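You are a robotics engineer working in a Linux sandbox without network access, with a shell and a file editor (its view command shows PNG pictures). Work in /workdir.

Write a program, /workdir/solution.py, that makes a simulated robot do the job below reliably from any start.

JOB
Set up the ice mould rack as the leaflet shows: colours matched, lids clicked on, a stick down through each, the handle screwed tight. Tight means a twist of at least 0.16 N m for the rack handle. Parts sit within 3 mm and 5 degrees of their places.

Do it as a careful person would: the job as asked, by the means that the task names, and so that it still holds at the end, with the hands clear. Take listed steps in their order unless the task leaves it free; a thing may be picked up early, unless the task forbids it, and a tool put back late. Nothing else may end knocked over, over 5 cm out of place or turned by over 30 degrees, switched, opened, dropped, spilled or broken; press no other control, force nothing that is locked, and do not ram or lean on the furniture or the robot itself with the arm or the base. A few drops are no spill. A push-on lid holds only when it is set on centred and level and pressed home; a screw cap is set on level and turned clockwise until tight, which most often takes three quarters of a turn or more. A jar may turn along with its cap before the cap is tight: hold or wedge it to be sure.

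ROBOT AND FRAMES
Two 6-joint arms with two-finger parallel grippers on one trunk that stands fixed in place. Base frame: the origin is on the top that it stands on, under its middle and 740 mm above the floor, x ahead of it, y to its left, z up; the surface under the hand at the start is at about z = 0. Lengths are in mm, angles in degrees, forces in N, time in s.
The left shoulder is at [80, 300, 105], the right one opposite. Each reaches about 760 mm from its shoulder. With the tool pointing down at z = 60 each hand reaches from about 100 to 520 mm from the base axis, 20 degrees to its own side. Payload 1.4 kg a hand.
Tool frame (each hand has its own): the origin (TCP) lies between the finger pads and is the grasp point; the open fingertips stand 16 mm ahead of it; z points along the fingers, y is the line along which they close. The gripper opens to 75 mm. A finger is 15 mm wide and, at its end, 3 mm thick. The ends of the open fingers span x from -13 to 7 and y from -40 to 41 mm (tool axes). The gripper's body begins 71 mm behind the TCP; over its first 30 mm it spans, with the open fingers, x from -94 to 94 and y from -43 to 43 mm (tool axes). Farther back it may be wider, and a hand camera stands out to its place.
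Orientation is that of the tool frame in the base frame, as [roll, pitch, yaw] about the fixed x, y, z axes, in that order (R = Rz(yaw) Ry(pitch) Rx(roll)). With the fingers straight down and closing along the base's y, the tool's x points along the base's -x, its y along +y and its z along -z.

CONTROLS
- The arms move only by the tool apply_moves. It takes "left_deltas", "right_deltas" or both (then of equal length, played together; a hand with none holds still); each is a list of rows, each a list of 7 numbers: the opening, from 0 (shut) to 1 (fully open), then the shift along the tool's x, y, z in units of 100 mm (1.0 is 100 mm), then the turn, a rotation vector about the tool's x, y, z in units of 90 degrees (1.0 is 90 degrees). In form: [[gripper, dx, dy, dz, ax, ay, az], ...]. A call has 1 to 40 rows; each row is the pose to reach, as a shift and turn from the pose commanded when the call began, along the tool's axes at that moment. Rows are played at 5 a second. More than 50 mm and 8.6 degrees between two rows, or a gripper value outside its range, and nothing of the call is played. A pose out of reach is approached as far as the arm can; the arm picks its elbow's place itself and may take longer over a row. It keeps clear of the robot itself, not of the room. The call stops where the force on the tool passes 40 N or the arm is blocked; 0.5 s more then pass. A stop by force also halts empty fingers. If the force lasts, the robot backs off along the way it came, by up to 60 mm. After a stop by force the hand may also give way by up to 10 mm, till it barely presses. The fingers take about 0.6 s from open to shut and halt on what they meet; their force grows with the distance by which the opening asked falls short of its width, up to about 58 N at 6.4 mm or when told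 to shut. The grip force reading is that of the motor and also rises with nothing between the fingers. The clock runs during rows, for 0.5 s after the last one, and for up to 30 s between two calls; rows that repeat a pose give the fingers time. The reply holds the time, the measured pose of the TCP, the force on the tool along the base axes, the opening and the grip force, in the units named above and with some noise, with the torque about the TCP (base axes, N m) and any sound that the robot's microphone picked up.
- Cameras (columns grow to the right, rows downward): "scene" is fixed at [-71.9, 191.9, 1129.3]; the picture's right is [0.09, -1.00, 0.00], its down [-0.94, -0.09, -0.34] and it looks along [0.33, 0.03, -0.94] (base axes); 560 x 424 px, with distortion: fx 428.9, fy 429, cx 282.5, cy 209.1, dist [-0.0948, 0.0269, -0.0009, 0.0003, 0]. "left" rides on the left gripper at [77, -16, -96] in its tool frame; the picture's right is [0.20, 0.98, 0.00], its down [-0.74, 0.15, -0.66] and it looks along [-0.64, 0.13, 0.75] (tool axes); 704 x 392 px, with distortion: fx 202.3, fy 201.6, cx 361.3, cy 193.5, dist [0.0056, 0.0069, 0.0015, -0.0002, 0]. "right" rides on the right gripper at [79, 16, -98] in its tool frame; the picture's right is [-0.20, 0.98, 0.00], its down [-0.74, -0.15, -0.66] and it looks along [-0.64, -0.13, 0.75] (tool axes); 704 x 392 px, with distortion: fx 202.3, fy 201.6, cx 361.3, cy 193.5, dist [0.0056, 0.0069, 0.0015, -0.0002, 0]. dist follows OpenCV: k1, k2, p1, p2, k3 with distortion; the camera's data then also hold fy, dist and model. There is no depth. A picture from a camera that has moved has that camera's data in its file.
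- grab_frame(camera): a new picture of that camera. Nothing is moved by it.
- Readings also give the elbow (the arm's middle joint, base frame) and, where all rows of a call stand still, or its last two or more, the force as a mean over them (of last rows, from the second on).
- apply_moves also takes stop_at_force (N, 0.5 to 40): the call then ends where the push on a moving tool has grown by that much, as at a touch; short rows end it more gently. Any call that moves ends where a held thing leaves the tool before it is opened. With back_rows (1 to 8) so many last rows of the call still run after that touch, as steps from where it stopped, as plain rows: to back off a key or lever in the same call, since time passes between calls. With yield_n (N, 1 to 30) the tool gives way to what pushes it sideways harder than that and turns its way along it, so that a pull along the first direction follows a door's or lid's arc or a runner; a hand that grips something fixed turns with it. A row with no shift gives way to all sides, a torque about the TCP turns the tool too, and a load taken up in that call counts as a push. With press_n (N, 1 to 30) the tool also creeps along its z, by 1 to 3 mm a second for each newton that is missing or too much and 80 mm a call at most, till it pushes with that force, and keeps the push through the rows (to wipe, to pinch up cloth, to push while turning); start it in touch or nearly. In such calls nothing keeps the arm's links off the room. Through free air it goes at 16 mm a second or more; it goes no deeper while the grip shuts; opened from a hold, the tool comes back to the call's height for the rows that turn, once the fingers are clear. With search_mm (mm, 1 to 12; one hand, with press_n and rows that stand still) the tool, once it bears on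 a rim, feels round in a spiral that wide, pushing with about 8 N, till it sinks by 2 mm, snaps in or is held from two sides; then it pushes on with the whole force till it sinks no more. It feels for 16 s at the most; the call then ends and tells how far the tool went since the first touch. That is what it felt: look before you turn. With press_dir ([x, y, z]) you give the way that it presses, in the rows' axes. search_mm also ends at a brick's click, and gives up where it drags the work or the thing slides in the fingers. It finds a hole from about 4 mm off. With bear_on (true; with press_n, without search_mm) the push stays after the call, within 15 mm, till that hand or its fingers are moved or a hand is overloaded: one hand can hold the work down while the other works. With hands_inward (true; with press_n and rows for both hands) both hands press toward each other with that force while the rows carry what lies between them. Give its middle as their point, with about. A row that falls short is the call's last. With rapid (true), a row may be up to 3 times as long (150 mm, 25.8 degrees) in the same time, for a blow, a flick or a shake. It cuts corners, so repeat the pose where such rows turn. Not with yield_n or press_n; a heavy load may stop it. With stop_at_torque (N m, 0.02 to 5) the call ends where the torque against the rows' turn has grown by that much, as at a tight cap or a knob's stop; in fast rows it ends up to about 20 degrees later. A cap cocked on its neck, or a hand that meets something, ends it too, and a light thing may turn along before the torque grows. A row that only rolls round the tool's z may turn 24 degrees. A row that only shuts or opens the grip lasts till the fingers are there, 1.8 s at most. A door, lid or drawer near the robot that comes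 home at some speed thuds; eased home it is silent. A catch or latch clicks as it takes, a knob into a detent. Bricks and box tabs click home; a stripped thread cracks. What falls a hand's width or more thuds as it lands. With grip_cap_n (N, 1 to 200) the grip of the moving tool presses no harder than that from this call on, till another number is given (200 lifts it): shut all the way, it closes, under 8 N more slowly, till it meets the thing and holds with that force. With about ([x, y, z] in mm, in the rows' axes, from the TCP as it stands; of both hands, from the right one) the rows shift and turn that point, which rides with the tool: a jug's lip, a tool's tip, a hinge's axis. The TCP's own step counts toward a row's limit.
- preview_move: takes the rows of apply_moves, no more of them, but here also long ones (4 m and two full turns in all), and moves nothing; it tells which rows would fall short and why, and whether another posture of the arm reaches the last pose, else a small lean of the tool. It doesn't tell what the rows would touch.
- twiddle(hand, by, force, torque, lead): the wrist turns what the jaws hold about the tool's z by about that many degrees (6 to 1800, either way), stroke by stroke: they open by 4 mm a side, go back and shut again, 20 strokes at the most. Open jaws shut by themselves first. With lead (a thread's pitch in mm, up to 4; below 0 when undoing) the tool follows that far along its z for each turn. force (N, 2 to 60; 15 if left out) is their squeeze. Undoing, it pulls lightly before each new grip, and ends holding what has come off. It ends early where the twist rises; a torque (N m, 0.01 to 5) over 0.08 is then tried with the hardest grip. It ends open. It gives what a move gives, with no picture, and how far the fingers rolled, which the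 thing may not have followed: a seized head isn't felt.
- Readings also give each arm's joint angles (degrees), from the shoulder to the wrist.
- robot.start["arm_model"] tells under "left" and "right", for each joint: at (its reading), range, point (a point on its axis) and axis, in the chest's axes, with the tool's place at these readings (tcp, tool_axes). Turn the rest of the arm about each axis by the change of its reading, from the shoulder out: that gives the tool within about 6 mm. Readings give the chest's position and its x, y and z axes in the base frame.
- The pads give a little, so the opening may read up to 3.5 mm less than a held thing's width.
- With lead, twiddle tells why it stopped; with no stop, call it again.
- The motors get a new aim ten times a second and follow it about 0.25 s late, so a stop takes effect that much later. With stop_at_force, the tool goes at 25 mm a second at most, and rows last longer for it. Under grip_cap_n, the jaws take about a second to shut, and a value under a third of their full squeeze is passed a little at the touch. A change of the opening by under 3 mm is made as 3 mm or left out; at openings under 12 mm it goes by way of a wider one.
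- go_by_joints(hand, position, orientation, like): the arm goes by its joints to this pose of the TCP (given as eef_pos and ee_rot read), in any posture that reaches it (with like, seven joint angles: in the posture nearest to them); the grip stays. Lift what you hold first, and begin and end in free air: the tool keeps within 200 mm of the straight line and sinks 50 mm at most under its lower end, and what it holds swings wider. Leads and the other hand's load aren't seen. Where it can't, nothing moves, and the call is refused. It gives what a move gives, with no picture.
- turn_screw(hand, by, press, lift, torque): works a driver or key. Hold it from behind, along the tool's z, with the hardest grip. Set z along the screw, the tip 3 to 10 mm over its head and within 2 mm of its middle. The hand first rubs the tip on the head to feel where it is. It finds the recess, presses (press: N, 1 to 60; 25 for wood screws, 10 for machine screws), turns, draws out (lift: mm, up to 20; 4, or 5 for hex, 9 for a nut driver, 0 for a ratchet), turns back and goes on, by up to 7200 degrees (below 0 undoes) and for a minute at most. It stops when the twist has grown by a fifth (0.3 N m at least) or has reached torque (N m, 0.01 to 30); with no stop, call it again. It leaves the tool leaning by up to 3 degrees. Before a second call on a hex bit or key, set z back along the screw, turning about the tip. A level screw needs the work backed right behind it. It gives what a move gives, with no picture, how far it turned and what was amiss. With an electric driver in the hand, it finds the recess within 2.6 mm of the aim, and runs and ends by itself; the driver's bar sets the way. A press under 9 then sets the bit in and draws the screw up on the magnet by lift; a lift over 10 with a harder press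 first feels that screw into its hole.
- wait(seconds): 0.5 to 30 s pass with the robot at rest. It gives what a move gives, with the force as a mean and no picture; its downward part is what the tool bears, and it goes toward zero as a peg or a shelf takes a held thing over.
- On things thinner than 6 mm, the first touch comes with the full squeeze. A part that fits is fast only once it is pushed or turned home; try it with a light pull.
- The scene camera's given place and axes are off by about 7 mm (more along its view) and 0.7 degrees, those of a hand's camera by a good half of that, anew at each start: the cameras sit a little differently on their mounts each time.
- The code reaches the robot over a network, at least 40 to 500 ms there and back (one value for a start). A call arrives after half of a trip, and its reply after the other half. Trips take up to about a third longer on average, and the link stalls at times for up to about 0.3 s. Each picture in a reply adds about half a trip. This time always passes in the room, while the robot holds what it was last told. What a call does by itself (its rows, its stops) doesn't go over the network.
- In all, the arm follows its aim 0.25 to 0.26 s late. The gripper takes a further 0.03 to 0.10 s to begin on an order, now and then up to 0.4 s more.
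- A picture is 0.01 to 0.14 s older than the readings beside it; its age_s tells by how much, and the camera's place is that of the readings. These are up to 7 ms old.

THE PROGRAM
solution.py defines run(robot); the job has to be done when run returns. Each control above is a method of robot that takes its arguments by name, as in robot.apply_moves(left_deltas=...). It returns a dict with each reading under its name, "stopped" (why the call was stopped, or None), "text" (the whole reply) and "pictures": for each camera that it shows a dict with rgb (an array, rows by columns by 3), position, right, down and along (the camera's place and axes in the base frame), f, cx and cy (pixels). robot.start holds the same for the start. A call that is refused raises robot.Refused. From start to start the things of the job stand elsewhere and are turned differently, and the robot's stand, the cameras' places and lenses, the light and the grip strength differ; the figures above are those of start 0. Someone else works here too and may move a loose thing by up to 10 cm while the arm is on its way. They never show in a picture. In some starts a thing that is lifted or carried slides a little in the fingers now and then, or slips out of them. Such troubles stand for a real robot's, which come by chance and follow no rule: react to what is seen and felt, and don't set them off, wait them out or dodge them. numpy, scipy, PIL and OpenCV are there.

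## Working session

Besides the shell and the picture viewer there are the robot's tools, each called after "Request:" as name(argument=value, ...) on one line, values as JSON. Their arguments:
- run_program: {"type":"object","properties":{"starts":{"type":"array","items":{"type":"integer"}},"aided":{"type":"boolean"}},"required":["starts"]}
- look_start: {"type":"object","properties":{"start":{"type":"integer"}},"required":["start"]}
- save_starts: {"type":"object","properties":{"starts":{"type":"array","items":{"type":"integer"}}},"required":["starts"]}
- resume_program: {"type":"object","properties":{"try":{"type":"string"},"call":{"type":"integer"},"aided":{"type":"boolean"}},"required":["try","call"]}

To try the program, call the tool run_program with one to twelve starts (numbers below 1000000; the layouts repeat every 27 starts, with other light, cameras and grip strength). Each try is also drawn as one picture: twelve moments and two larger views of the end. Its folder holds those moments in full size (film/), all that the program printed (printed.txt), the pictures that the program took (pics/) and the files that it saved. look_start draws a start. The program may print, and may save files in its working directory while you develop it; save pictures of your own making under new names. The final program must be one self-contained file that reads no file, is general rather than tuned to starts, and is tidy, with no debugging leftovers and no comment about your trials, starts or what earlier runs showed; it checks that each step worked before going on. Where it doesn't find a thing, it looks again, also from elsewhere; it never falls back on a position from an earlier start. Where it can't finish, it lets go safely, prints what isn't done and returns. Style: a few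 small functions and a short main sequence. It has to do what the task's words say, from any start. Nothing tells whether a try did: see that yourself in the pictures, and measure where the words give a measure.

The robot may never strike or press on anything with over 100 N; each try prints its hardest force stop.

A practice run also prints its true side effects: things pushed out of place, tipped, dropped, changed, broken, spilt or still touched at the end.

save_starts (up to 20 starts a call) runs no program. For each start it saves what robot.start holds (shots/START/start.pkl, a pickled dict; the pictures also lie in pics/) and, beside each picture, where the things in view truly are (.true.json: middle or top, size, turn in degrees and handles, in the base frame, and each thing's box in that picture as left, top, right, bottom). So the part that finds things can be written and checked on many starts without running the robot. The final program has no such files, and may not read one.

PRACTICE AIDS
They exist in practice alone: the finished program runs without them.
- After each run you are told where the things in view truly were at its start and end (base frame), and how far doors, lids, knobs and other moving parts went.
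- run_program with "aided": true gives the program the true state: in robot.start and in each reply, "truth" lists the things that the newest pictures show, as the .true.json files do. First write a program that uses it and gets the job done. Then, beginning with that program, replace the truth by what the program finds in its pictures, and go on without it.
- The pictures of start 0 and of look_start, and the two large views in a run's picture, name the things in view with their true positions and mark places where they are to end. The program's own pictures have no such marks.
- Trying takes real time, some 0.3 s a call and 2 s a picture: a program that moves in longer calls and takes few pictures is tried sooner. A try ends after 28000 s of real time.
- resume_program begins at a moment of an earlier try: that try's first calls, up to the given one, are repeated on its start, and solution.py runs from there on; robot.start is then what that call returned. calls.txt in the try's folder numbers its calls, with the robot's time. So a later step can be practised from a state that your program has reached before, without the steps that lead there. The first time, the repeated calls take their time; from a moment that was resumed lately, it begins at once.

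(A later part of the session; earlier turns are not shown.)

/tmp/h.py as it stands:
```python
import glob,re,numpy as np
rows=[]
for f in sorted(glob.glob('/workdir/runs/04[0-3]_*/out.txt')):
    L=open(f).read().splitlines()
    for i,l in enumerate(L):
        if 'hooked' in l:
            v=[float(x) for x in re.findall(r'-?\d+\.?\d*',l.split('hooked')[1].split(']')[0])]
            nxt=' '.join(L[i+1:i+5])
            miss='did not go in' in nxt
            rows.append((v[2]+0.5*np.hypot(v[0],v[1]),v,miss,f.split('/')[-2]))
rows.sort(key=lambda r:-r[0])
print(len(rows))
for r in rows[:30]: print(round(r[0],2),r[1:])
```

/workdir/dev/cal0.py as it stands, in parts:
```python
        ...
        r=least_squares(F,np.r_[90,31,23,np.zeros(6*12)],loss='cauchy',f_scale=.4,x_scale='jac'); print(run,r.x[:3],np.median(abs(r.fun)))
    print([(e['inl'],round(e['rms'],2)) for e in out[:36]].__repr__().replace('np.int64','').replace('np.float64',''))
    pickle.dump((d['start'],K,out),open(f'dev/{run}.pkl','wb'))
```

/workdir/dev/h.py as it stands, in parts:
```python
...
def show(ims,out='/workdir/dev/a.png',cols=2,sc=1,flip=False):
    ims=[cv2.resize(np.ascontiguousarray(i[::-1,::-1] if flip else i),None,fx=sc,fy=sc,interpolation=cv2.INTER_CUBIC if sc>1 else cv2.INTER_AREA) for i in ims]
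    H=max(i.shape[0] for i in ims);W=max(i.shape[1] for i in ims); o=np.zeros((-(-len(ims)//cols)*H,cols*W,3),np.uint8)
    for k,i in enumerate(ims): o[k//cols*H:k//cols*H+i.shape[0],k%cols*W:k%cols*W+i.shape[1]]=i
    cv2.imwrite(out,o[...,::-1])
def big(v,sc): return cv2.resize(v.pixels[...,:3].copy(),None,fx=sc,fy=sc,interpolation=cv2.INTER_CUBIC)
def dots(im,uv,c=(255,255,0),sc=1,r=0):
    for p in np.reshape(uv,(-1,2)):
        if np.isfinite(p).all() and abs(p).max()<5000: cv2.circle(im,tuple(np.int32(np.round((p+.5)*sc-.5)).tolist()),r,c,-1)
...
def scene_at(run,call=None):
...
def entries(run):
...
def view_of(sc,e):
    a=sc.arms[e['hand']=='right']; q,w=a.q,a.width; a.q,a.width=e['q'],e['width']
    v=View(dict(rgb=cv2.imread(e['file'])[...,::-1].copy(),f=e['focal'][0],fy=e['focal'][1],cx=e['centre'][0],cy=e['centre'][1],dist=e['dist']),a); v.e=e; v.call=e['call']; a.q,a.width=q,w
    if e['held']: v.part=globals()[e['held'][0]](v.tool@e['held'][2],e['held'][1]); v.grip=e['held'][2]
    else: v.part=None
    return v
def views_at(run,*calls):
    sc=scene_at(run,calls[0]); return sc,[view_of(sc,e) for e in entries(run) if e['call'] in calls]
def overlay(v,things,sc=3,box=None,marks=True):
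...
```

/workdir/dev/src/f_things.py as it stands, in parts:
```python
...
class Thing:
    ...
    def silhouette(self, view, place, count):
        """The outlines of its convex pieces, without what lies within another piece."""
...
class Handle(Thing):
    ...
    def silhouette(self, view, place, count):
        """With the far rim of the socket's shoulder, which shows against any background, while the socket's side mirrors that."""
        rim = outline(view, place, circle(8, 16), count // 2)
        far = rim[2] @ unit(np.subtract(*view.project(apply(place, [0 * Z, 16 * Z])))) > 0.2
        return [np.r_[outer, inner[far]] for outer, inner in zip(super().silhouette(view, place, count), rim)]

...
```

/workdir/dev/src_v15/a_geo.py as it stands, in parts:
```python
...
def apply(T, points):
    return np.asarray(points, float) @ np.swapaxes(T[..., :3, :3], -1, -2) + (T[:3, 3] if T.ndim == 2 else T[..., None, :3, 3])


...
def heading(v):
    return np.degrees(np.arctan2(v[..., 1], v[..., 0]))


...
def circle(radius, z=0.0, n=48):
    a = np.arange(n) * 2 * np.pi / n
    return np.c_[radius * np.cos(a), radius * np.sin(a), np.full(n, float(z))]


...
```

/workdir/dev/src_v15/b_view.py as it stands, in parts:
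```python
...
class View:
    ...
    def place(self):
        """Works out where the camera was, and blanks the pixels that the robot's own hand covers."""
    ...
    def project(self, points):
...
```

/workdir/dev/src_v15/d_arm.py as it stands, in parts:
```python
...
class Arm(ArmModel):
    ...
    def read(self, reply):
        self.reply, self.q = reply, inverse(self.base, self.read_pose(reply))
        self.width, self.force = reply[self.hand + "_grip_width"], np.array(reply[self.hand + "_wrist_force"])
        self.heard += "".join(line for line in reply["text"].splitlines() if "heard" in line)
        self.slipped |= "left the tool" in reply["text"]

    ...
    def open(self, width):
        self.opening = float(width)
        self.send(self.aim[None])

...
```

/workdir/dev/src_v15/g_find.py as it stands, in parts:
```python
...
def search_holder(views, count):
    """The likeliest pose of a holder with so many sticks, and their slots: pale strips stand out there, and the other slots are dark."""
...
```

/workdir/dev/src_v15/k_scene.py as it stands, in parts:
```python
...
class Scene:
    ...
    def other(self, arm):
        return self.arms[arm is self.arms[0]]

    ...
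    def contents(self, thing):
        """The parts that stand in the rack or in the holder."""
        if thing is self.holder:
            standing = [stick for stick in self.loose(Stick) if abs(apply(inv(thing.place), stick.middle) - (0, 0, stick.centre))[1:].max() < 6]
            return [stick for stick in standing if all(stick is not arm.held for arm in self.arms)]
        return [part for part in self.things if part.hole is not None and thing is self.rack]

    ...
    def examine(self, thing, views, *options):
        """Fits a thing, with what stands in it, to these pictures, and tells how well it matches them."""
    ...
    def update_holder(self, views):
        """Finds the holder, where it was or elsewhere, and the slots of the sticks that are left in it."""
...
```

```bash
cd /workdir/dev; grep -h "on stud" ../runs/04[1-4]_*/out.txt | awk '{printf "%s ",$6}'; echo; grep -h -B1 "on stud" ../runs/04[1-4]_*/out.txt | grep fed | cut -d']' -f2- | awk '{printf "%s; ",$0}' | sed 's/  */ /g'; cat > t131.py <<'E'
from h import *
ims=[]
for run,calls in (('044_start200',(670,676,691,693,695)),):
    sc,V=views_at(run,*calls)
    for v in V:
        im=big(v,2)
        if v.part: dots(im,v.part.silhouette(v,v.part.place,90)[1],(255,0,0),2,0)
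        dots(im,v.project(apply(sc.rack.place,circle(4,62,16))),(0,255,0),2,0)
        im=im[:,150*2:550*2].copy(); cv2.putText(im,f'{run[-3:]} {v.call}',(5,20),0,.7,(255,255,0),2); ims.append(im)
show(ims,cols=2)
E
python3 t131.py; awk '$1>=673 && $1<=716' ../runs/044_start200/moves.txt | cut -c1-130
```

```text
53.41 51.58 53.35 52.51 53.03 53.83 53.17 53.00 52.80 53.11 53.13 52.96 52.29 53.58 52.23 52.91 52.78 53.11 52.27 52.81 53.28 53.31 53.94 52.37 52.99 53.01 52.79 53.20 53.13 53.12 53.18 53.01 53.22 52.82 53.27 53.86 52.43 51.61 52.83 53.29 
 fed 48.00 [ 1.7 -0.3 53.4] [0.6 0.9 4.9]; fed 43.00 [ 3.7 -0.9 51.6] [1.4 0.5 6.9]; fed 48.00 [ 1.1 0.4 53.4] [-0.3 -0.6 5. ]; fed 48.00 [ 1.7 0.6 52.5] [ 0.5 -0.8 5.5]; fed 48.00 [ 0.8 0.5 53. ] [ 0.4 -0.6 5.2]; fed 48.00 [ 2.3 -0.7 53.8] [-0.1 0.6 4.5]; fed 48.00 [ 0.5 -0.4 53.2] [1.1 0.3 3. ]; fed 48.00 [ 2.8 -0.6 53. ] [-1. 1.3 1.7]; fed 48.00 [ 2.1 0.1 52.8] [-0.1 -0.5 3.6]; fed 48.00 [ 0.9 -1.9 53.1] [ 0.5 -1.9 3.3]; fed 48.00 [ 0.8 -0.7 53.1] [2. 0.3 2.9]; fed 48.00 [ 1.5 0.9 53. ] [-2.7 -1.3 4. ]; fed 48.00 [ 1.7 0.3 52.3] [ 1.9 -1.4 2.6]; fed 48.00 [ 2.1 -0.7 53.6] [0.8 2.1 5.1]; fed 48.00 [ 2.8 -1.2 52.2] [ 0.6 -1.3 3.2]; fed 48.00 [ 1.9 0.2 52.9] [ 0.9 -0.1 5.4]; fed 48.00 [ 2.6 0.3 52.8] [ 1.4 -1.2 3.5]; fed 48.00 [ 1.2 -0.1 53.1] [-0.7 -0.5 2.9]; fed 48.00 [ 2.2 0. 52.3] [1.1 0.8 2.5]; fed 48.00 [ 1.4 -0.3 52.8] [0.8 1.3 6. ]; fed 48.00 [-0. 0.2 53.3] [ 0.9 -1.2 4.5]; fed 48.00 [ 0.6 1. 53.3] [-0.5 -0.1 7.3]; fed 48.00 [ 0.9 -0.2 53.9] [ 0.2 -0.7 4. ]; fed 48.00 [ 0.9 -0.5 52.4] [ 0.8 -1. 4. ]; fed 48.00 [ 1.5 0.3 53. ] [-0.1 -0.2 5.4]; fed 48.00 [ 1.9 0.5 53. ] [ 0.7 -0.7 4. ]; fed 48.00 [ 1.7 -1. 52.8] [3. 0.5 4.3]; fed 48.00 [ 1.9 -0.4 53.2] [0.4 0.8 3.6]; fed 43.00 [ 3.5 -0.6 53.1] [-0.8 0. 8.7]; fed 48.00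 [ 2.9 -1. 53.1] [ 2.3 -0.1 5.6]; fed 48.00 [ 1.5 0.2 53.2] [0. 0.4 4. ]; fed 48.00 [ 2. 0.2 53. ] [0.8 1.1 4.9]; fed 48.00 [-0.5 -1.4 53.2] [ 1.4 -1.9 2.8]; fed 48.00 [ 2.6 -1.2 52.8] [ 1.6 -0.1 3.3]; fed 48.00 [ 1.5 -0.3 53.3] [0.1 0.8 4.5]; fed 48.00 [ 1.9 0.7 53.9] [ 1.7 -1.3 4.7]; fed 48.00 [ 1.1 -0.7 52.4] [ 0.8 -1.5 2.5]; fed 43.00 [ 5.2 -3.5 51.6] [-1.2 0.8 7.1]; fed 48.00 [ 1.9 -1.3 52.8] [ 1.8 -1.1 4.4]; fed 48.00 [ 0.4 0.1 53.3] [1.6 4.2 3.8]; 673 l 3 [-11.1 560.8  24.9] q [-90.3  14.6   0.  115.2  56.9 101.9 -55. ] F [-0.5  0.6  2.3] w 29.8
674 l 3 [ -9.7 558.8  52.7] q [-90.2  12.    0.  111.6  63.4 101.6 -54.7] F [ 0.   1.3 -1.9] w 29.8
675 l 12 [ 32. 731. 154.] q [-93.9  26.5   0.   65.3  66.7  89.   -2. ] F [ 0.9 -2.7 -1.6] w 29.8
677 l 9 [ 28.2 750.  141.1] q [-96.8  -1.9   0.  130.5 -18.9  82.5  -0.4] F [ 0.4  2.  -0.3] w 29.8
678 l 5 [ 27.1 754.5 128.4] q [-96.9   0.7   0.  134.4 -28.6  82.3  -0.3] F [ 0.9 -0.8  4. ] w 29.8
679 l 2 [ 27.7 754.2 127.6] q [-96.8   0.7   0.  134.4 -28.5  82.4  -0.3] F [0.4 3.2 3.7] w 29.8
680 l 3 [ 27.1 754.  127.6] q [-96.9   0.7   0.  134.4 -28.5  82.4  -0.4] F [-0.5  1.4  5.9] w 30.0
681 l 3 [ 26.9 756.  126.7] q [-96.8   1.    0.  131.3 -22.6  82.6  -0.4] F [ 0.6 -2.6  6.2] w 30.0
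682 l 2 [ 26.4 757.5 126.3] q [-96.8   1.9   0.  126.  -13.3  82.8  -0.7] F [-0.4 -1.2  6.5] w 30.0
683 l 2 [ 26.5 756.5 125.9] q [-96.6   3.1   0.  120.5  -3.8  83.   -1.1] F [-1.1 -1.7  6.7] w 30.0
684 l 2 [ 26.7 757.9 125.2] q [-96.5   5.6   0.  113.9   5.8  83.2  -1.3] F [ 0.8 -1.5  6.6] w 30.0
685 l 2 [ 26.9 757.6 124.5] q [-96.2   8.4   0.  107.3  15.   83.9  -1.8] F [-0.4 -0.7  6.3] w 30.0
686 l 2 [ 27.2 757.1 123.9] q [-96.   11.8   0.  100.3  23.9  84.2  -2. ] F [-0.2 -2.9  5.7] w 30.2
687 l 2 [ 27.3 758.3 122.8] q [-95.8  16.    0.   92.5  32.9  84.8  -2.1] F [-0.5 -2.7  5.3] w 30.2
688 l 2 [ 27.3 760.3 122.5] q [-95.5  20.7   0.   84.2  41.5  85.5  -2. ] F [-0.9 -2.6  4.8] w 30.2
689 l 3 [ 27.2 760.2 122.6] q [-95.6  20.7   0.   84.2  41.6  85.4  -2.2] F [0.6 0.1 5.9] w 30.2
690 l 4 [ 27.6 759.2 145.2] q [-95.4  21.1   0.   78.3  47.6  85.6  -2.2] F [-0.2 -3.3 -2.4] w 30.2
692 l 40 [207.4 189.4 187.1] q [ 50.7 -22.4   0.  108.4  83.5  92.5 -56.3] F [0.9 0.1 0.5] w 30.2
694 l 15 [232.  239.8 197.9] q [  9.9 -38.5   0.  116.9  68.3  75.  -18.3] F [1.4 0.4 0.9] w 30.2
696 l 4 [233.7 199.  193.1] q [ 26.3 -35.6   0.  117.1  63.7  84.3  -4.1] F [-1.1  1.2 -1.8] w 30.2
697 l 3 [233.8 198.6 195.1] q [ 25.6 -35.6   0.  116.7  63.9  83.3  -4.7] F [0.1 0.7 0.1] w 30.2
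698 l 3 [233.8 199.3 196.2] q [ 25.5 -35.9   0.  116.8  63.8  83.2  -4.7] F [-0.3 -0.7  0.4] w 30.2
699 l 1 [233.9 199.  190. ] q [ 26.2 -36.3   0.  118.4  62.7  84.3  -4. ] F [1.3 0.3 1.9] w 30.2
700 l 1 [234.3 198.9 185.3] q [ 26.2 -36.6   0.  119.5  61.8  84.3  -4. ] F [ 1.4 -0.3  1.6] w 30.2
701 l 1 [234.9 198.  180.3] q [ 26.5 -36.9   0.  120.9  60.6  84.4  -3.8] F [ 0.8 -0.2  1.4] w 30.2
702 l 1 [234.4 198.  175.5] q [ 26.4 -37.3   0.  122.3  59.7  84.1  -4.1] F [ 1.  -0.7  1.3] w 30.2
703 l 1 [233.5 198.1 174. ] q [ 26.4 -38.2   0.  123.1  59.1  84.1  -4.1] F [0.6 0.3 4.6] w 30.2
704 l 1 [236.7 196.9 173.8] q [ 25.9 -38.4   0.  123.7  57.8  83.6  -4.3] F [-1.2  0.8  7.1] w 30.2
705 l 3 [238.1 199.3 171.5] q [ 20.5 -35.6   0.  122.4  60.2  74.1 -19. ] F [-0.4 -1.9  4.6] w 30.2
706 l 2 [238.7 200.4 172.6] q [ 16.3 -32.6   0.  120.2  64.2  65.8 -34. ] F [-0.3 -2.3  6. ] w 30.2
707 l 2 [239.3 201.1 172.6] q [ 13.3 -28.5   0.  117.5  69.5  59.7 -49.2] F [-0.3 -1.8  6.2] w 30.2
708 l 2 [240.6 201.9 172.2] q [ 11.1 -23.4   0.  114.2  76.   55.5 -64.8] F [-1.9 -1.   6.5] w 30.2
709 l 2 [241.3 203.1 171.7] q [ 10.  -18.3   0.  110.8  83.1  53.5 -80.4] F [-2.9 -2.   6.5] w 30.2
710 l 1 [241.3 203.4 171.4] q [ 10.  -16.8   0.  109.7  85.3  53.5 -85.4] F [-1.8 -2.   5.4] w 30.2
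711 l 1 [240.8 201.9 172.5] q [ 10.  -16.8   0.  109.6  85.3  53.  -85.3] F [-0.2 -1.4  0.7] w 30.2
712 l 1 [241.  201.4 172.5] q [ 10.2 -16.8   0.  109.6  85.2  53.  -85.2] F [0.2 0.2 0.8] w 46.3
713 l 19 [234.1 191.8 170.9] q [ 43.7 -30.1   0.  118.4  68.1 115.9  50.3] F [-0.7  2.4 -2.1] w 46.3
714 l 3 [234.3 192.1 171.2] q [ 43.8 -30.    0.  118.3  68.3 116.1  50.6] F [-0.3  0.2 -0.1] w 0.0
715 l 3 [234.3 192.1 171.2] q [ 43.8 -30.    0.  118.3  68.3 116.1  50.6] F [ 0.9 -0.1 -0.6] w 0.0
716 l 1 [234.4 192.  171.2] q [ 43.8 -30.    0.  118.3  68.2 116.1  50.6] F [ 0.6 -0.2  0.2] w 0.0
```

View /workdir/dev/a.png

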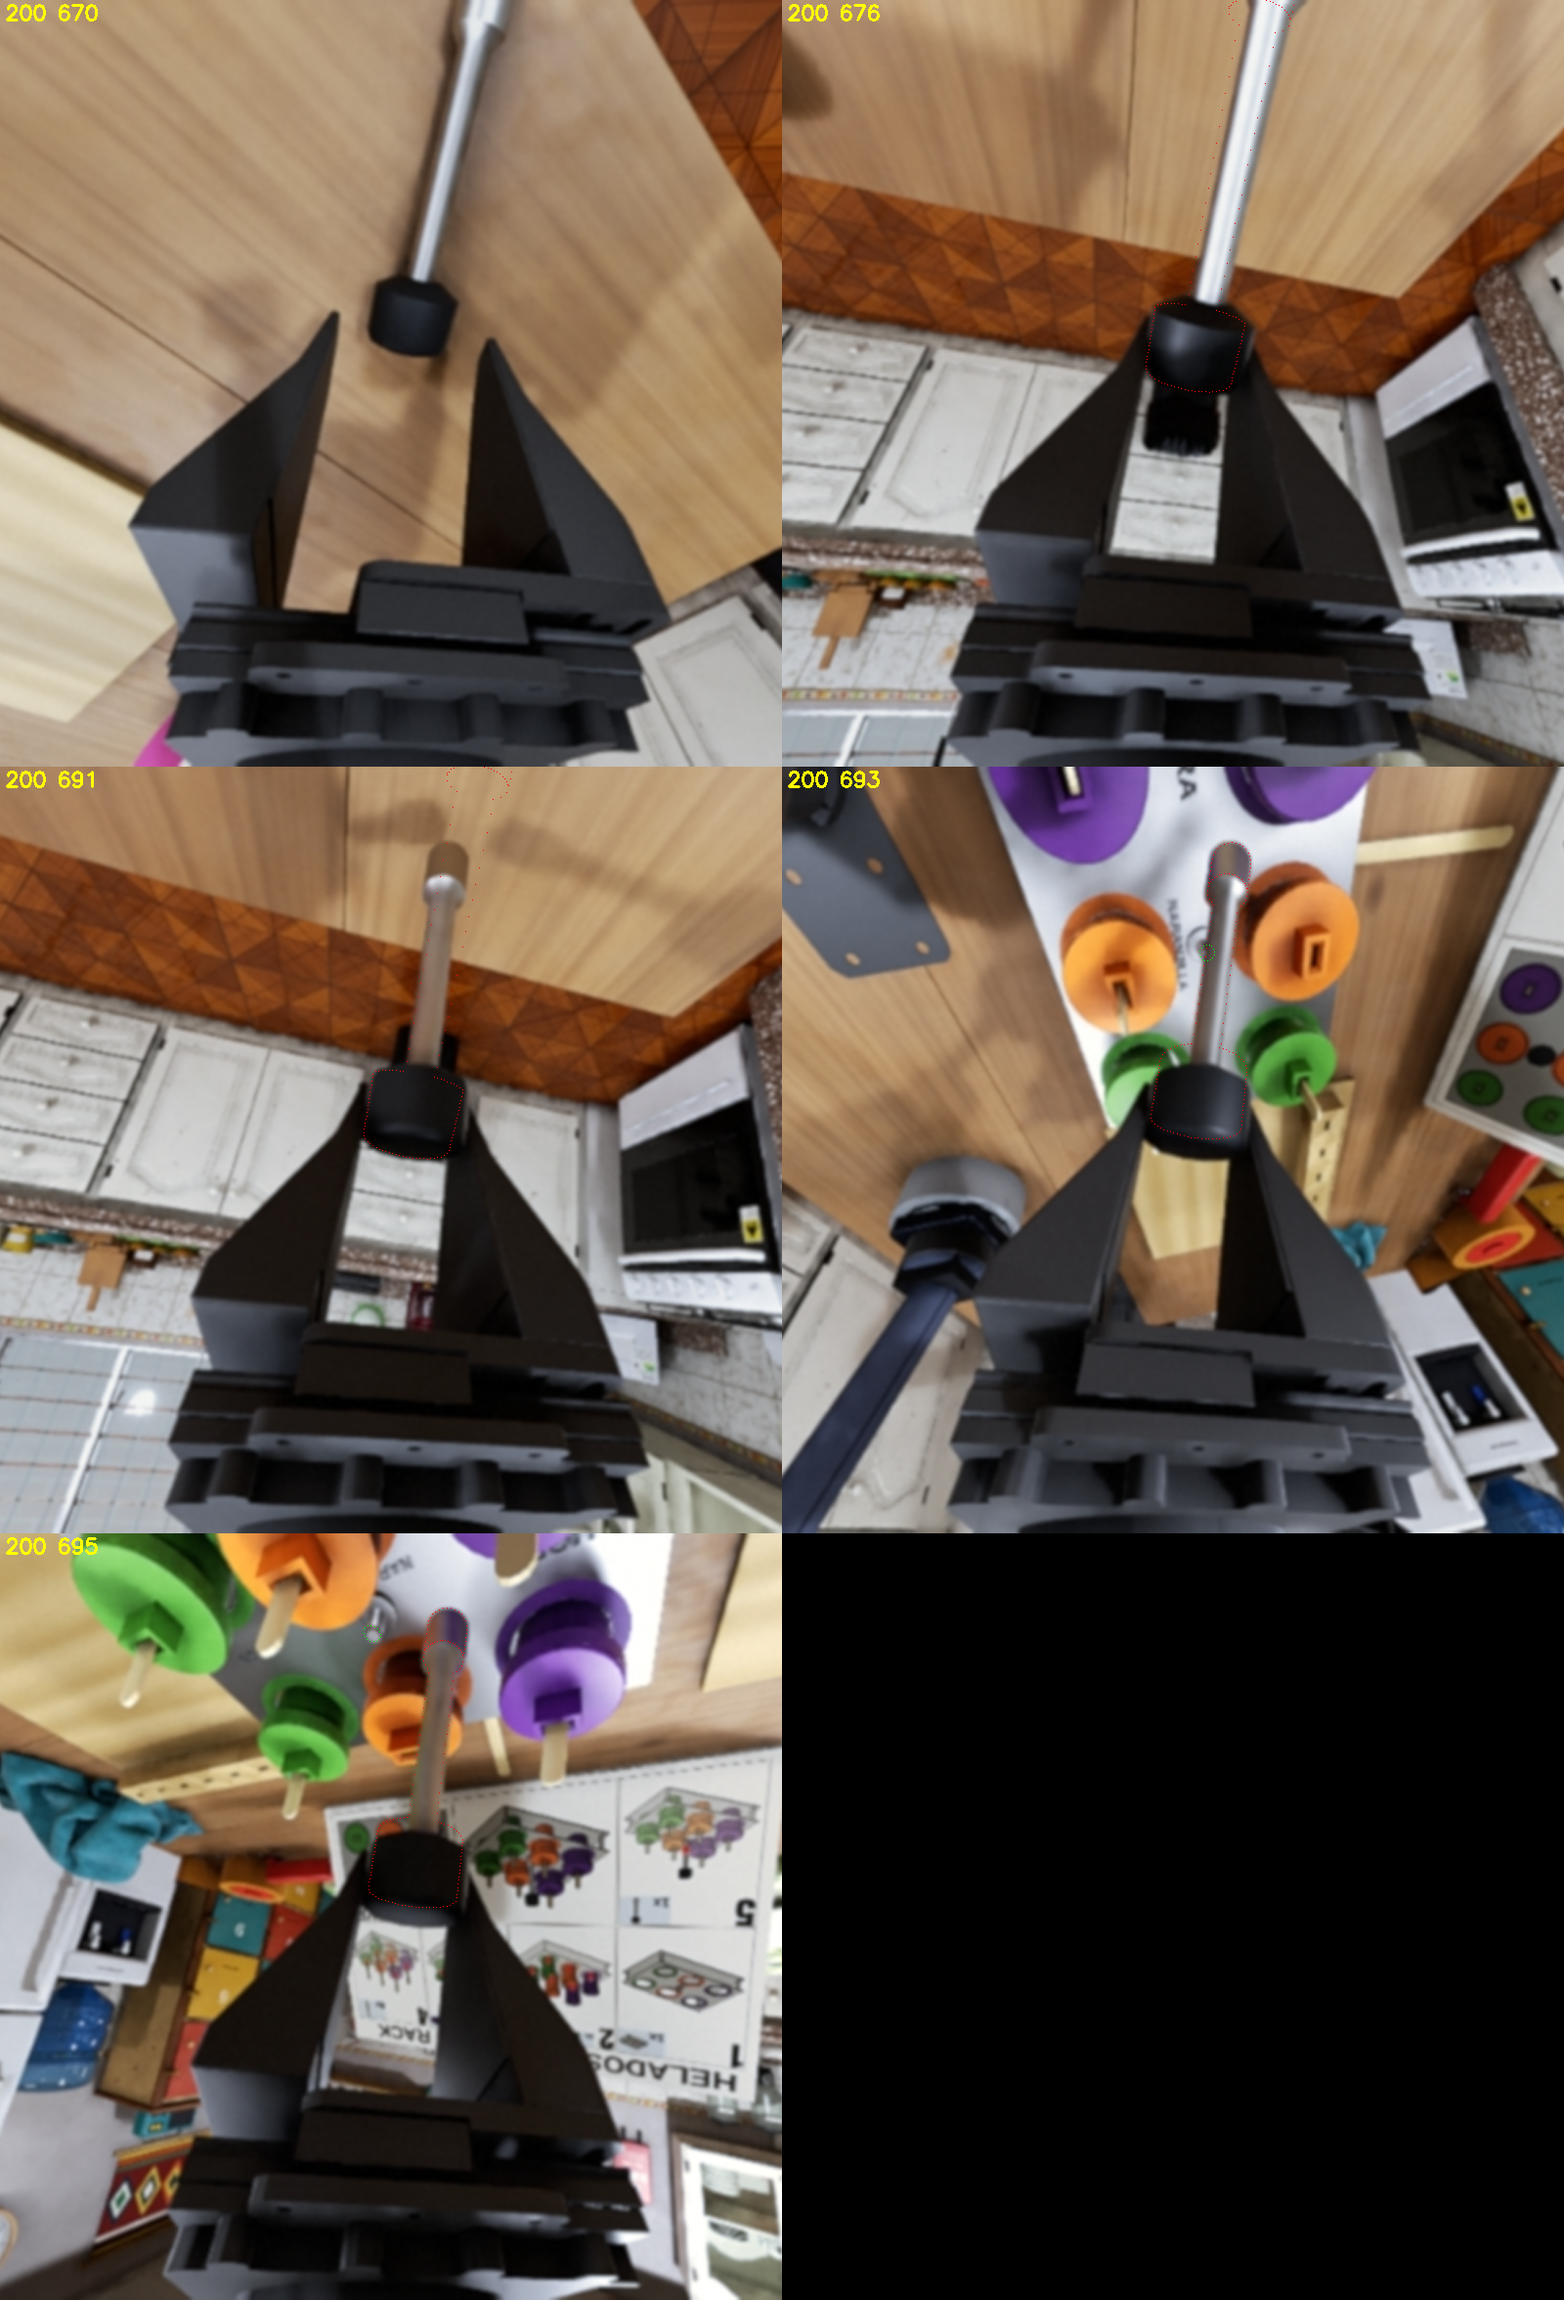

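```bash
cd /workdir/dev; for f in ../runs/04[1-4]_*/out.txt; do grep -H "stands\|fitted\|touch down handle" $f | grep -B1 -A1 stands | sed -E 's/.*start([0-9]+)\/out.txt:\[([0-9]+)[^]]*\]/\1 \2/' | tr -s ' ' | tr '\n' '|' | cut -c1-210; echo; done | sed -E 's/touch down handle//; s/\[[^]]*\] \[[^]]*\]\|/|/' | grep stands; ls ../runs/044_start200/film
```

```text
156 707  [ 170. -140. 0.] |156 709 stands [ 168.9 -144.3 4.2] [-0.2 -0.5 5.3]|156 721 fitted -27.02 [1.1 0.2 2.6] [48.8 0.1 96.2]|
157 656  [490. 480. -0.] |157 658 stands [489.2 478.5 -3.1] [-1.1 0.4 5. ]|157 670 fitted -22.44 [1.3 0.5 2.4] [41.4 -0.4 99.5]|
158 639  [130. 740. 0.] |158 641 stands [130.3 744.8 4.6] [-0.3 -0.3 5. ]|158 653 fitted -26.56 [1.4 0.9 0.9] [48.4 1.5 94.8]|
159 649  [180. 570. 0.] |159 651 stands [179.7 578.1 5. ] [-0.4 -0.5 3.3]|159 663 fitted -22.65 [2.7 1. 7.9] [ 43.2 1. 104.8]|
160 666  [220. 690. 0.] |160 668 stands [220. 691. -0.7] [-0.1 -0.7 5. ]|160 680 fitted -23.01 [-0.2 0. 2.2] [40.8 -0.3 98.8]|
161 705  [ 60. 590. -0.] |161 707 stands [ 57.5 594.5 3.9] [0.4 1.1 4.9]|161 717 touch down handle [ 60. 590. -0.] [ 6.1 -0.2 -2.4 0.1 1.2 0. ] [-1.3
162 708  [120. 690. 0.] |162 710 stands [118.2 694.3 3. ] [0.6 1.2 4.7]|162 722 fitted -24.62 [2.3 0.6 3.8] [46.1 1.4 99.2]|
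163 852  [190. 610. 0.] |163 854 stands [190.4 614.4 4.2] [-0.6 0. 5.1]|163 866 fitted -26.54 [1.7 0.1 3. ] [48.6 1.5 96.9]|
164 674  [240. 670. 0.] |164 676 stands [239.2 671.5 0.9] [-0.4 0.6 4.3]|164 688 fitted -26.94 [1.2 0.1 2.5] [48.7 -0.3 96.1]|
168 672  [380. 360. 0.] |168 674 stands [379.8 360.8 -1.6] [1.6 0.1 3.5]|168 686 fitted -27.19 [2.3 0.2 2.6] [50.3 1. 96. ]|
169 704  [300. 710. 0.] |169 706 stands [299.7 710.6 -0.6] [ 0.8 -0.3 5.3]|169 718 fitted -26.07 [1.9 0.3 2.5] [48.1 1.9 96.8]|
170 704  [130. 20. 0.] |170 706 stands [129.7 14.2 3.1] [-0.9 -0.9 4.9]|170 715 touch down handle [130. 20. 0.] [ 5.8 1.6 -1.8 -0.2 1.4 0. ] [ 0.2 -0.
171 754  [130. -10. 0.] |171 756 stands [129.7 -12.2 1.5] [ 0.8 -1.1 3.2]|171 768 fitted -24.83 [ 1.8 -0.5 3.4] [45.9 -0.4 98.7]|
172 663  [250. 570. 0.] |172 665 stands [253.3 572.8 1.8] [0.3 1.3 4.1]|172 677 fitted -26.52 [2.2 0.8 1.5] [49.1 0.9 95.4]|
173 797  [190. 640. 0.] |173 799 stands [189.8 647.4 4.6] [ 0.5 -0.9 5. ]|173 811 fitted -25.82 [ 1.8 0.3 -0.9] [47.6 0.1 93.6]|
174 702  [420. 540. 0.] |174 704 stands [420. 542. -0.4] [0.4 1. 5.9]|174 716 fitted -25.21 [ 2.1 -0.8 2. ] [46.8 -1.3 97. ]|
175 724  [470. 500. -0.] |175 726 stands [470. 498.7 -1.3] [ 0. -0.5 3.7]|175 738 fitted -26.15 [3.6 0.2 2.9] [49.9 0.4 97.1]|
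177 692  [150. 660. 0.] |177 694 stands [153.9 666.3 5.3] [-0.9 -0.4 4.1]|177 706 fitted -27.21 [1.3 0.7 4.7] [49.3 1. 98.1]|
178 700  [160. 640. -0.] |178 702 stands [165. 644. 3.6] [-0.4 -1.2 4.5]|178 714 fitted -26.92 [2.1 0.3 2.7] [49.6 1.3 96.3]|
179 710  [220. 720. -0.] |179 712 stands [221.4 723. 3.5] [-1.3 0.4 4.4]|179 724 fitted -26.94 [ 2.5 -0.1 3.6] [50.1 -0.5 97.2]|
180 676  [480. 520. 0.] |180 678 stands [480. 520.2 -2.5] [-0.5 -0.8 3.8]|180 690 fitted -24.91 [1.3 0.3 0.7] [45.5 0.2 95.9]|
181 654  [ 70. 740. 0.] |181 656 stands [ 69.1 742.5 0.4] [-0.1 0. 4.1]|181 668 fitted -22.32 [ 8.3 -1.6 -8. ] [48.1 -1.4 89.2]|
182 747  [120. 730. 0.] |182 749 stands [119.7 734.5 6.4] [-0.2 -0.6 3.8]|182 761 fitted -23.92 [ 1.5 -0.3 1.5] [44.1 0.4 97.5]|
183 686  [160. 740. 0.] |183 688 stands [160.2 744.3 5.7] [-0.9 -0.3 4.3]|183 700 fitted -27.27 [ 2.1 -0.2 2.8] [50.2 0.1 96.1]|
184 645  [150. 720. -0.] |184 647 stands [149.5 721.4 1.6] [0.1 0.1 5.8]|184 659 fitted -22.09 [2.5 0.1 4.3] [ 42. 0.3 101.6]|
185 654  [120. 710. 0.] |185 656 stands [119.9 714.8 4.8] [0.5 1. 3.2]|185 668 fitted -26.51 [2.6 0.5 1.4] [49.5 1.3 95.3]|
186 697  [140. 720. 0.] |186 699 stands [136.9 727.7 9. ] [0.1 1.2 5.5]|186 711 fitted -28.51 [ 2.6 -0.2 1.6] [52.8 -0.4 93.9]|
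187 729  [470. 520. 0.] |187 731 stands [470.1 521.3 -1.8] [-1.8 -0.4 4.2]|187 743 fitted -25.86 [0.4 0.1 1.3] [46.2 0. 95.8]|
188 701  [260. 660. 0.] |188 703 stands [261.4 662.2 2.1] [-0.3 0.8 3.4]|188 715 fitted -25.18 [0.6 0.2 1.3] [45.3 0.4 96.3]|
189 698  [480. 530. 0.] |189 700 stands [479.3 527.5 -2.2] [-0.3 -0.6 3.7]|189 712 fitted -25.22 [ 0.5 0.3 -0.1] [45.2 0.9 94.9]|
190 688  [220. 700. 0.] |190 690 stands [221.6 704.2 5.1] [ 0.6 -0.5 5. ]|190 702 fitted -26.69 [ 0.9 -0.4 4.4] [48. 0.8 98.2]|
191 692  [460. 60. 0.] |191 694 stands [459. 60.4 -1. ] [ 0.6 -0.6 3.9]|191 706 fitted -26.85 [2.2 0.1 2.7] [49.6 -0.2 96.3]|
194 710  [150. 750. -0.] |194 712 stands [149.9 752. 2.8] [-0.3 -0.7 4.6]|194 724 fitted -27.30 [1.6 0.4 2.3] [49.7 0.3 95.6]|
195 693  [460. 140. -0.] |195 695 stands [459.1 142.5 -2.8] [ 0.6 -0.2 4.2]|195 707 fitted -27.83 [ 1.5 -0.2 2. ] [50.5 -0.2 94.9]|
196 717  [270. 690. 0.] |196 719 stands [269.4 689.6 -1.2] [0.1 1. 5.4]|196 731 fitted -26.38 [ 0.9 -0.5 1.2] [47.6 -0.3 95.3]|
197 737  [140. 750. 0.] |197 739 stands [140.7 755.3 6.8] [1.4 2. 5.7]|197 751 fitted -26.57 [ 2.1 -0.1 1.9] [49.1 0.6 95.8]|
198 700  [ 230. -180. 0.] |198 702 stands [ 231.2 -182. 3.3] [0.2 0.8 4.7]|198 714 fitted -25.84 [ 2.3 -0.5 3.3] [48.1 -1.6 97.8]|
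199 710  [270. 730. 0.] |199 712 stands [271.2 733.8 3.1] [0.5 0.7 4.6]|199 724 fitted -25.42 [2.5 0.2 4.2] [47.6 -0.2 99. ]|
200 678  [ 30. 750. 0.] |200 680 stands [ 28.8 759. 13.8] [-0.5 1.4 5.9]|200 691 fitted -33.04 [ 3.9 0.9 13.5] [ 61.2 3. 101.5]|
201 740  [430. 540. 0.] |201 742 stands [428.4 544.3 -0.7] [1.3 1.1 4.3]|201 754 fitted -26.66 [ 1.5 -0.4 2.1] [48.6 -1.2 95.9]|
203 729  [430. 0. -0.] |203 731 stands [428.1 -0. -2.8] [0. 0.1 4.2]|203 743 fitted -27.19 [ 2.2 -0.5 3. ] [50.2 -1. 96.4]|
00_0s.png
01_38s.png
02_96s.png
03_166s.png
04_243s.png
05_341s.png
06_524s.png
07_724s.png
08_895s.png
09_1048s.png
10_1306s.png
11_1490s.png
```

View /workdir/runs/044_start200/film.png

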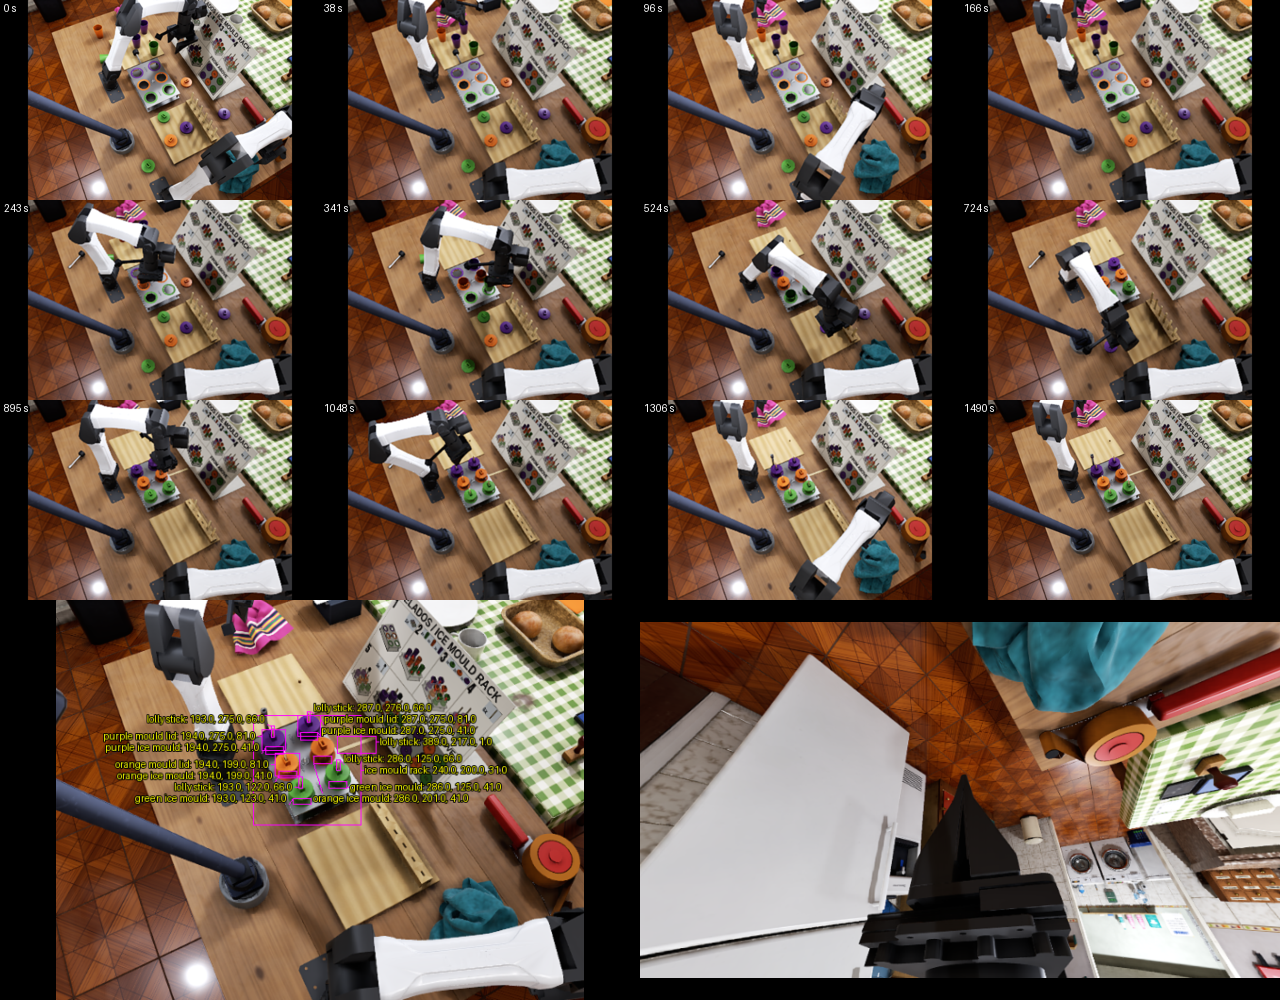

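```bash
cd /workdir/runs; grep -H "slides" 0[34]*/out.txt | sed 's/np.float64//g' | cut -c1-120; cd ../dev; cat > t133.py <<'E'
import glob,re,numpy as np,sys
num=lambda s:[float(x) for x in re.findall(r'-?\d+\.?\d*',s)]
rows=[]
for d in sorted(glob.glob('/workdir/runs/04[1-4]_*')):
    L=open(d+'/out.txt').read().splitlines()
    idx=[i for i,l in enumerate(L) if 'hover stick' in l]
    for i in idx:
        j=i+1; ih=[]; miss=0; other=[]
        while j<len(L) and 'choose' not in L[j]:
            if 'in hand' in L[j]: ih.append(num(L[j].split('in hand')[1]))
            if 'did not go in' in L[j]: miss+=1
            elif 'TROUBLE' in L[j] or 'slides' in L[j] or 'thud' in L[j]: other.append(L[j].split(']',1)[1][:30])
            j+=1
        if len(ih)>1: rows.append((d[-3:],int(L[i][1:].split()[0]),L[i-1].split()[-3:],ih[0][4],ih[1][4],round(ih[0][4]+ih[1][4],1),miss,other[:3]))
print(len(rows)); a=np.array([r[3:7] for r in rows]); print('sd',a.std(0),'mean',a.mean(0),'first-try',(a[:,3]==0).mean())
for r in rows:
    if abs(r[3])>3 or abs(r[5])>3 or r[6] or r[7]: print(*r)
E
python3 t133.py
```

```text
041_start161/out.txt:[547 872 65] slides [(13.0), (12.0), (12.0)]
042_start172/out.txt:[594 867 69] slides [(13.0), 0, 0]
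042_start173/out.txt:[623 1030 82] slides [(11.5), 0, (15.5)]
043_start185/out.txt:[489 720 65] slides [(14.5), 0, 0]
044_start193/out.txt:[579 891 87] slides [(12.0), (12.5), (10.5)]
044_start195/out.txt:[551 909 73] slides [(26.5), 0, 0]
044_start195/out.txt:[614 1001 76] slides [(10.5), 0, 0]
044_start200/out.txt:[515 844 77] slides [(15.0), (15.0), (13.5)]
274
sd [1.41316852 1.15055606 1.15050367 0.54417515] mean [-0.75729927 -0.37335766 -1.13065693  0.10218978] first-try 0.9379562043795621
156 647 ['left', '9', '4'] -3.3 -0.3 -3.6 0 []
161 461 ['tilt:', '[32.8,', '65.1]'] -1.4 -0.4 -1.8 1 []
161 535 ['tilt:', '[32.8,', '65.1]'] 0.2 0.9 1.1 1 [' slides [np.float64(13.0), np.']
161 583 ['tilt:', '[32.8,', '65.1]'] -1.5 0.1 -1.4 1 []
164 539 ['left', '13', '2'] -2.6 -0.8 -3.4 0 []
165 671 ['right', '9', '3'] -5.4 -0.1 -5.5 1 [' TROUBLE the stick cannot be p', ' TROUBLE the stick cannot be p', ' TROUBLE the stick cannot be p']
169 630 ['right', '9', '4'] -0.6 -0.5 -1.1 1 []
172 581 ['right', '9', '3'] 6.0 -7.8 -1.8 0 [' slides [np.float64(13.0), 0, ']
173 606 ['right', '13', '5'] 0.4 -8.1 -7.7 3 [' TROUBLE the stick has turned ', ' slides [np.float64(11.5), 0, ', ' TROUBLE the stick has turned ']
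177 449 ['left', '16', '2'] -0.9 -0.8 -1.7 1 []
177 491 ['left', '16', '2'] -1.0 -0.4 -1.4 1 []
177 631 ['left', '53', '0'] -5.2 2.3 -2.9 0 []
178 529 ['left', '53', '4'] -1.5 0.5 -1.0 1 []
179 630 ['left', '9', '4'] -5.0 -0.6 -5.6 0 []
184 568 ['left', '53', '0'] -2.3 0.1 -2.2 1 []
185 474 ['left', '17', '2'] 3.7 -4.8 -1.1 0 [' slides [np.float64(14.5), 0, ']
191 451 ['left', '17', '3'] -0.2 -2.8 -3.0 1 []
192 564 ['left', '16', '1'] 3.3 -4.9 -1.6 0 []
192 683 ['right', '57', '5'] -2.4 1.2 -1.2 1 []
193 559 ['left', '12', '1'] -7.5 0.3 -7.2 7 [' TROUBLE there is no clear way', ' slides [np.float64(12.0), np.', '    >> apply_moves None heard:']
195 508 ['right', '17', '5'] 5.7 -4.1 1.6 0 []
195 539 ['right', '13', '3'] -0.7 0.4 -0.3 0 [' slides [np.float64(26.5), 0, ']
195 603 ['right', '57', '0'] -0.6 -1.3 -1.9 0 [' slides [np.float64(10.5), 0, ']
196 536 ['left', '12', '0'] -1.5 -0.3 -1.8 1 []
199 553 ['right', '13', '5'] 2.9 -3.2 -0.3 1 []
199 592 ['right', '9', '3'] 5.1 -7.9 -2.8 0 []
199 622 ['right', '9', '4'] -1.2 -0.2 -1.4 3 []
200 495 ['left', '59', '1'] -6.6 -0.1 -6.7 0 [' TROUBLE there is no clear way', ' slides [np.float64(15.0), np.', '    >> apply_moves None heard:']
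202 602 ['left', '9', '4'] -1.1 1.7 0.6 2 [' TROUBLE the stick cannot be p', ' TROUBLE the stick cannot be p', ' TROUBLE the stick cannot be p']
```

```bash
cd /workdir/dev; cat src/l_survey.py; grep -n "def solve" -A22 src/*.py | cut -d- -f3-; grep -n "def stands_out" -A14 src/b_view.py; cat > t134.py <<'E'
from h import *
run='044_start192'
sc=scene_at(run,593); E=entries(run)
V=[view_of(sc,e) for e in E if 596<=e['call']<=603]
print([v.call for v in V], sc.holder.middle, [s.middle for s in sc.contents(sc.holder)])
ims=[]
for k in range(3):
    print(sc.examine(sc.holder,V[:1]),sc.holder.middle,heading(sc.holder.place[:3,0]))
    if k<2: ims.append(overlay(V[0],[sc.holder]+sc.contents(sc.holder),2,(sc.holder.middle,400,300)))
sc=scene_at(run,593)
t=time.time(); p,s=search_holder(V,3); print(p[:2,3],heading(p[:3,0]),s,time.time()-t)
sc.update_holder(V); print(sc.holder.middle,heading(sc.holder.place[:3,0]),[s.middle for s in sc.contents(sc.holder)])
for v in V[:2]: ims.append(overlay(v,[sc.holder]+sc.contents(sc.holder),2,(sc.holder.middle,400,300)))
show(ims)
E
python3 t134.py
```

```text
# ---------------------------------------------------------------- the first look round

def sweep(scene, arm, offset=0.0):
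    """Pictures of all the table that this arm reaches."""
    arm.shut(10)
    azimuths = offset + (np.linspace(-75, 100, 6) if arm.hand == "left" else np.linspace(-40, 60, 4))
    return scene.views_from(arm, [arm.over(a, 230, 172, 5) for a in azimuths] + [arm.over(a, 300, 176, 9, 100) for a in azimuths[::-1]])


def poses_facing(arm, point, obstacles, count, seed):
    """Tool poses, as unlike as can be, from which the hand's camera sees a point well."""
    dice, n = np.random.default_rng(seed), 4000
    R = leaning(heading(point - arm.base) + dice.uniform(-25, 25, n), dice.uniform(0, 40, n), dice.uniform(-105, 105, n), dice.uniform(-25, 25, n))
    distance = dice.uniform(190, 460, n)
    seen_at = arm.mount()[:3, 3] + distance[:, None] * unit(np.c_[dice.uniform(-0.4, -0.15, n), dice.uniform(-0.3, 0.3, n), np.ones(n)])
    tools = pose(R, point - (R @ seen_at[..., None])[..., 0])
    q = arm.joints_for(tools)
    good = np.flatnonzero(slack(q) > 4)[:700]
    good = good[arm.room(q[good], obstacles, arm.width) > 15]
    good = good[distance[good] < distance[good].min(initial=999) + 90]
    spread, chosen = q[good] / (15, 25, 25, 15, 15, 40), [0]
    for _ in range(min(count, len(good))):
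        chosen.append(np.linalg.norm(spread[:, None] - spread[chosen], axis=-1).min(1).argmax())
    return [tools[n] for n in sorted(good[chosen[1:]], key=lambda n: q[n, 5])]


def fit_arm(arm, sightings, rack, rack_spread):
    """The arm's errors and the rack's pose for which all sightings show one level rack, and each one's miss in mm."""
    corners = box((-70, -100, Rack.centre), (70, 100, Rack.centre))[::2]
    seen = [apply(inv(view.camera) @ place, corners) for view, place in sightings]
    q = np.array([view.q for view, _ in sightings])

    def residuals(x):
        cameras = arm.tool_at(q, x[:-3]) @ arm.mount(x[:-3])
        return (apply(inv(cameras) @ rack @ level_pose(*x[-3:]), corners) - seen).ravel()
    spread, x = np.r_[arm.SPREAD, rack_spread], np.r_[arm.errors, 0, 0, 0]
    for scale in (20, 4, 1):
        x = solve(residuals, spread, scale, x)
    return x[:-3], rack @ level_pose(*x[-3:]), np.linalg.norm(residuals(x).reshape(len(q), -1, 3), axis=-1).mean(1)


def adjust(arm, views, rack, known):
    """Sets the arm's errors from pictures of the empty rack, which is about here, and may be at a known pose. Gives its pose, or None."""
    for slop in (9, 2):
        sightings = [(view, place) for view in views if (place := sight_rack(view, rack, slop)) is not None]
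        if len(sightings) < 5:
            return None
        errors, rack, off = fit_arm(arm, sightings, rack, [40, 40, 8])
        if np.sort(off)[-2] > 4:
            return None
        if known is not None and abs(gap(rack, known) / (14, 14, 1, 1, 1, 3)).max() < 1:
            errors, rack, _ = fit_arm(arm, sightings, known, [0.01] * 3)
        arm.errors = errors
        for view in views:
            view.place()
    return rack if sightings[-1][0] in views[-2:] else None


def calibrate(scene, arm, views, known):
    """Finds the arm's errors from pictures of the empty rack, which are added to the views. Gives the rack's pose, or None."""
    for attempt in range(4):
        rack = max((search_rack(view, [0] * 6) for view in views[-8 if attempt else 0:]), key=lambda found: found[0])[1]
        rack = known if known is not None and not attempt else rack
        fresh = scene.views_from(arm, poses_facing(arm, apply(rack, Rack.centre * Z), scene.obstacles(arm), 8, attempt))
        views += fresh
        if (rack := adjust(arm, fresh, rack, known)) is not None:
            return rack
    return None


def survey(scene):
    """Calibrates the arms on the rack, and finds the things and the free room on the table."""
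    for arm in scene.arms:
        arm.straight(shift(arm.tool[:3, 3] + (-10, 0, 45)) @ pose(leaning(arm.q[0], 12)))
    views, rack = [], None
    for arm in scene.arms:
        own = sweep(scene, arm)
        if (found := calibrate(scene, arm, own, rack)) is not None:
            views, rack = views + own, found
            scene.workers.append(arm)
    if rack is None:
        raise Trouble("the rack was not found")
    for view in views:
        view.place()
    scene.rack, scene.holder, scene.table = Rack(rack), Holder(search_holder(views, 6)[0], PALE), Table(views)
    scene.fixed = MAST + [scene.table.leaflet(views, rack)]
    scene.things = [scene.rack, scene.holder] + [Stick(scene.holder.place @ shift(slot * X), PALE) for slot in Holder.slots]
    scene.update_parts(views, (PURPLE, ORANGE, GREEN, STEEL))
src/b_view.py:188:def solve(residuals, spread, scale=1.0, start=None, rounds=4):
    """Robust least squares for small corrections whose likely size is known."""
    spread = np.asarray(spread, float)
    x = np.zeros(len(spread)) if start is None else np.array(start, float)
    for _ in range(rounds):
        miss = residuals(x)
        slope = np.nan_to_num([(residuals(x + step) - miss) / 1e-4 for step in 1e-4 * np.diag(spread)]) / scale
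        miss, move = np.nan_to_num(miss) / scale, np.zeros(len(x))
        for _ in range(4):
            weighted = slope / (1 + (miss + move @ slope) ** 2)
            move = -np.linalg.solve(weighted @ slope.T + np.eye(len(x)), weighted @ miss + x / spread)
        x = x + move * spread
    return x
150:def stands_out(strip, half):
151-    """From -1 to 1: whether a line's colours are rather shades of those at its start than those to its sides, which follow them in the strip.
152-
153-    What is only twice half pixels wide is blurred with its sides."""
154-    middle, flank = strip[0], strip[1:].mean(0)
155-    share = np.linspace(min(0.3 + half / 4, 1), 1, 3)[:, None, None, None]
156-    shades = np.linspace(0.8, 1.15, 8)[:, None, None] * np.median(middle[:20], 0)
157-    owned = ((middle - share * shades - (1 - share) * flank) ** 2).sum(-1).min((0, 1))
158-    plain = 1 / (1 / (((middle - flank) ** 2).sum(-1) + 1) + 1 / 1500)
159-    return (plain - owned) / (150 + plain + owned)
160-
161-
162-def outline(view, place, corners, count=48):
163-    """Points along the outline of a convex shape: in its own axes, as pixels, and the outward normals there."""
164-    uv = view.project(apply(place, corners))
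[596, 599, 601, 603] [ 395.68 -114.35   38.  ] [array([ 398.17, -204.31,   65.  ]), array([ 397.18, -168.32,   65.  ]), array([ 396.18, -132.34,   65.  ])]
0.37206701471530046 [ 391.9  -113.39   38.  ] 86.91140737270382
0.6136615869154592 [ 385.67 -114.12   38.  ] 91.6839069913101
0.6163264155005894 [ 385.23 -114.16   38.  ] 92.38018599198202
[ 384. -116.] 91.0 [-90. -54. -18.] 0.4100759029388428
[ 385.98 -114.17   38.  ] 93.3697117576299 [array([ 391.27, -204.02,   65.  ]), array([ 389.16, -168.08,   65.  ]), array([ 387.04, -132.14,   65.  ])]
```

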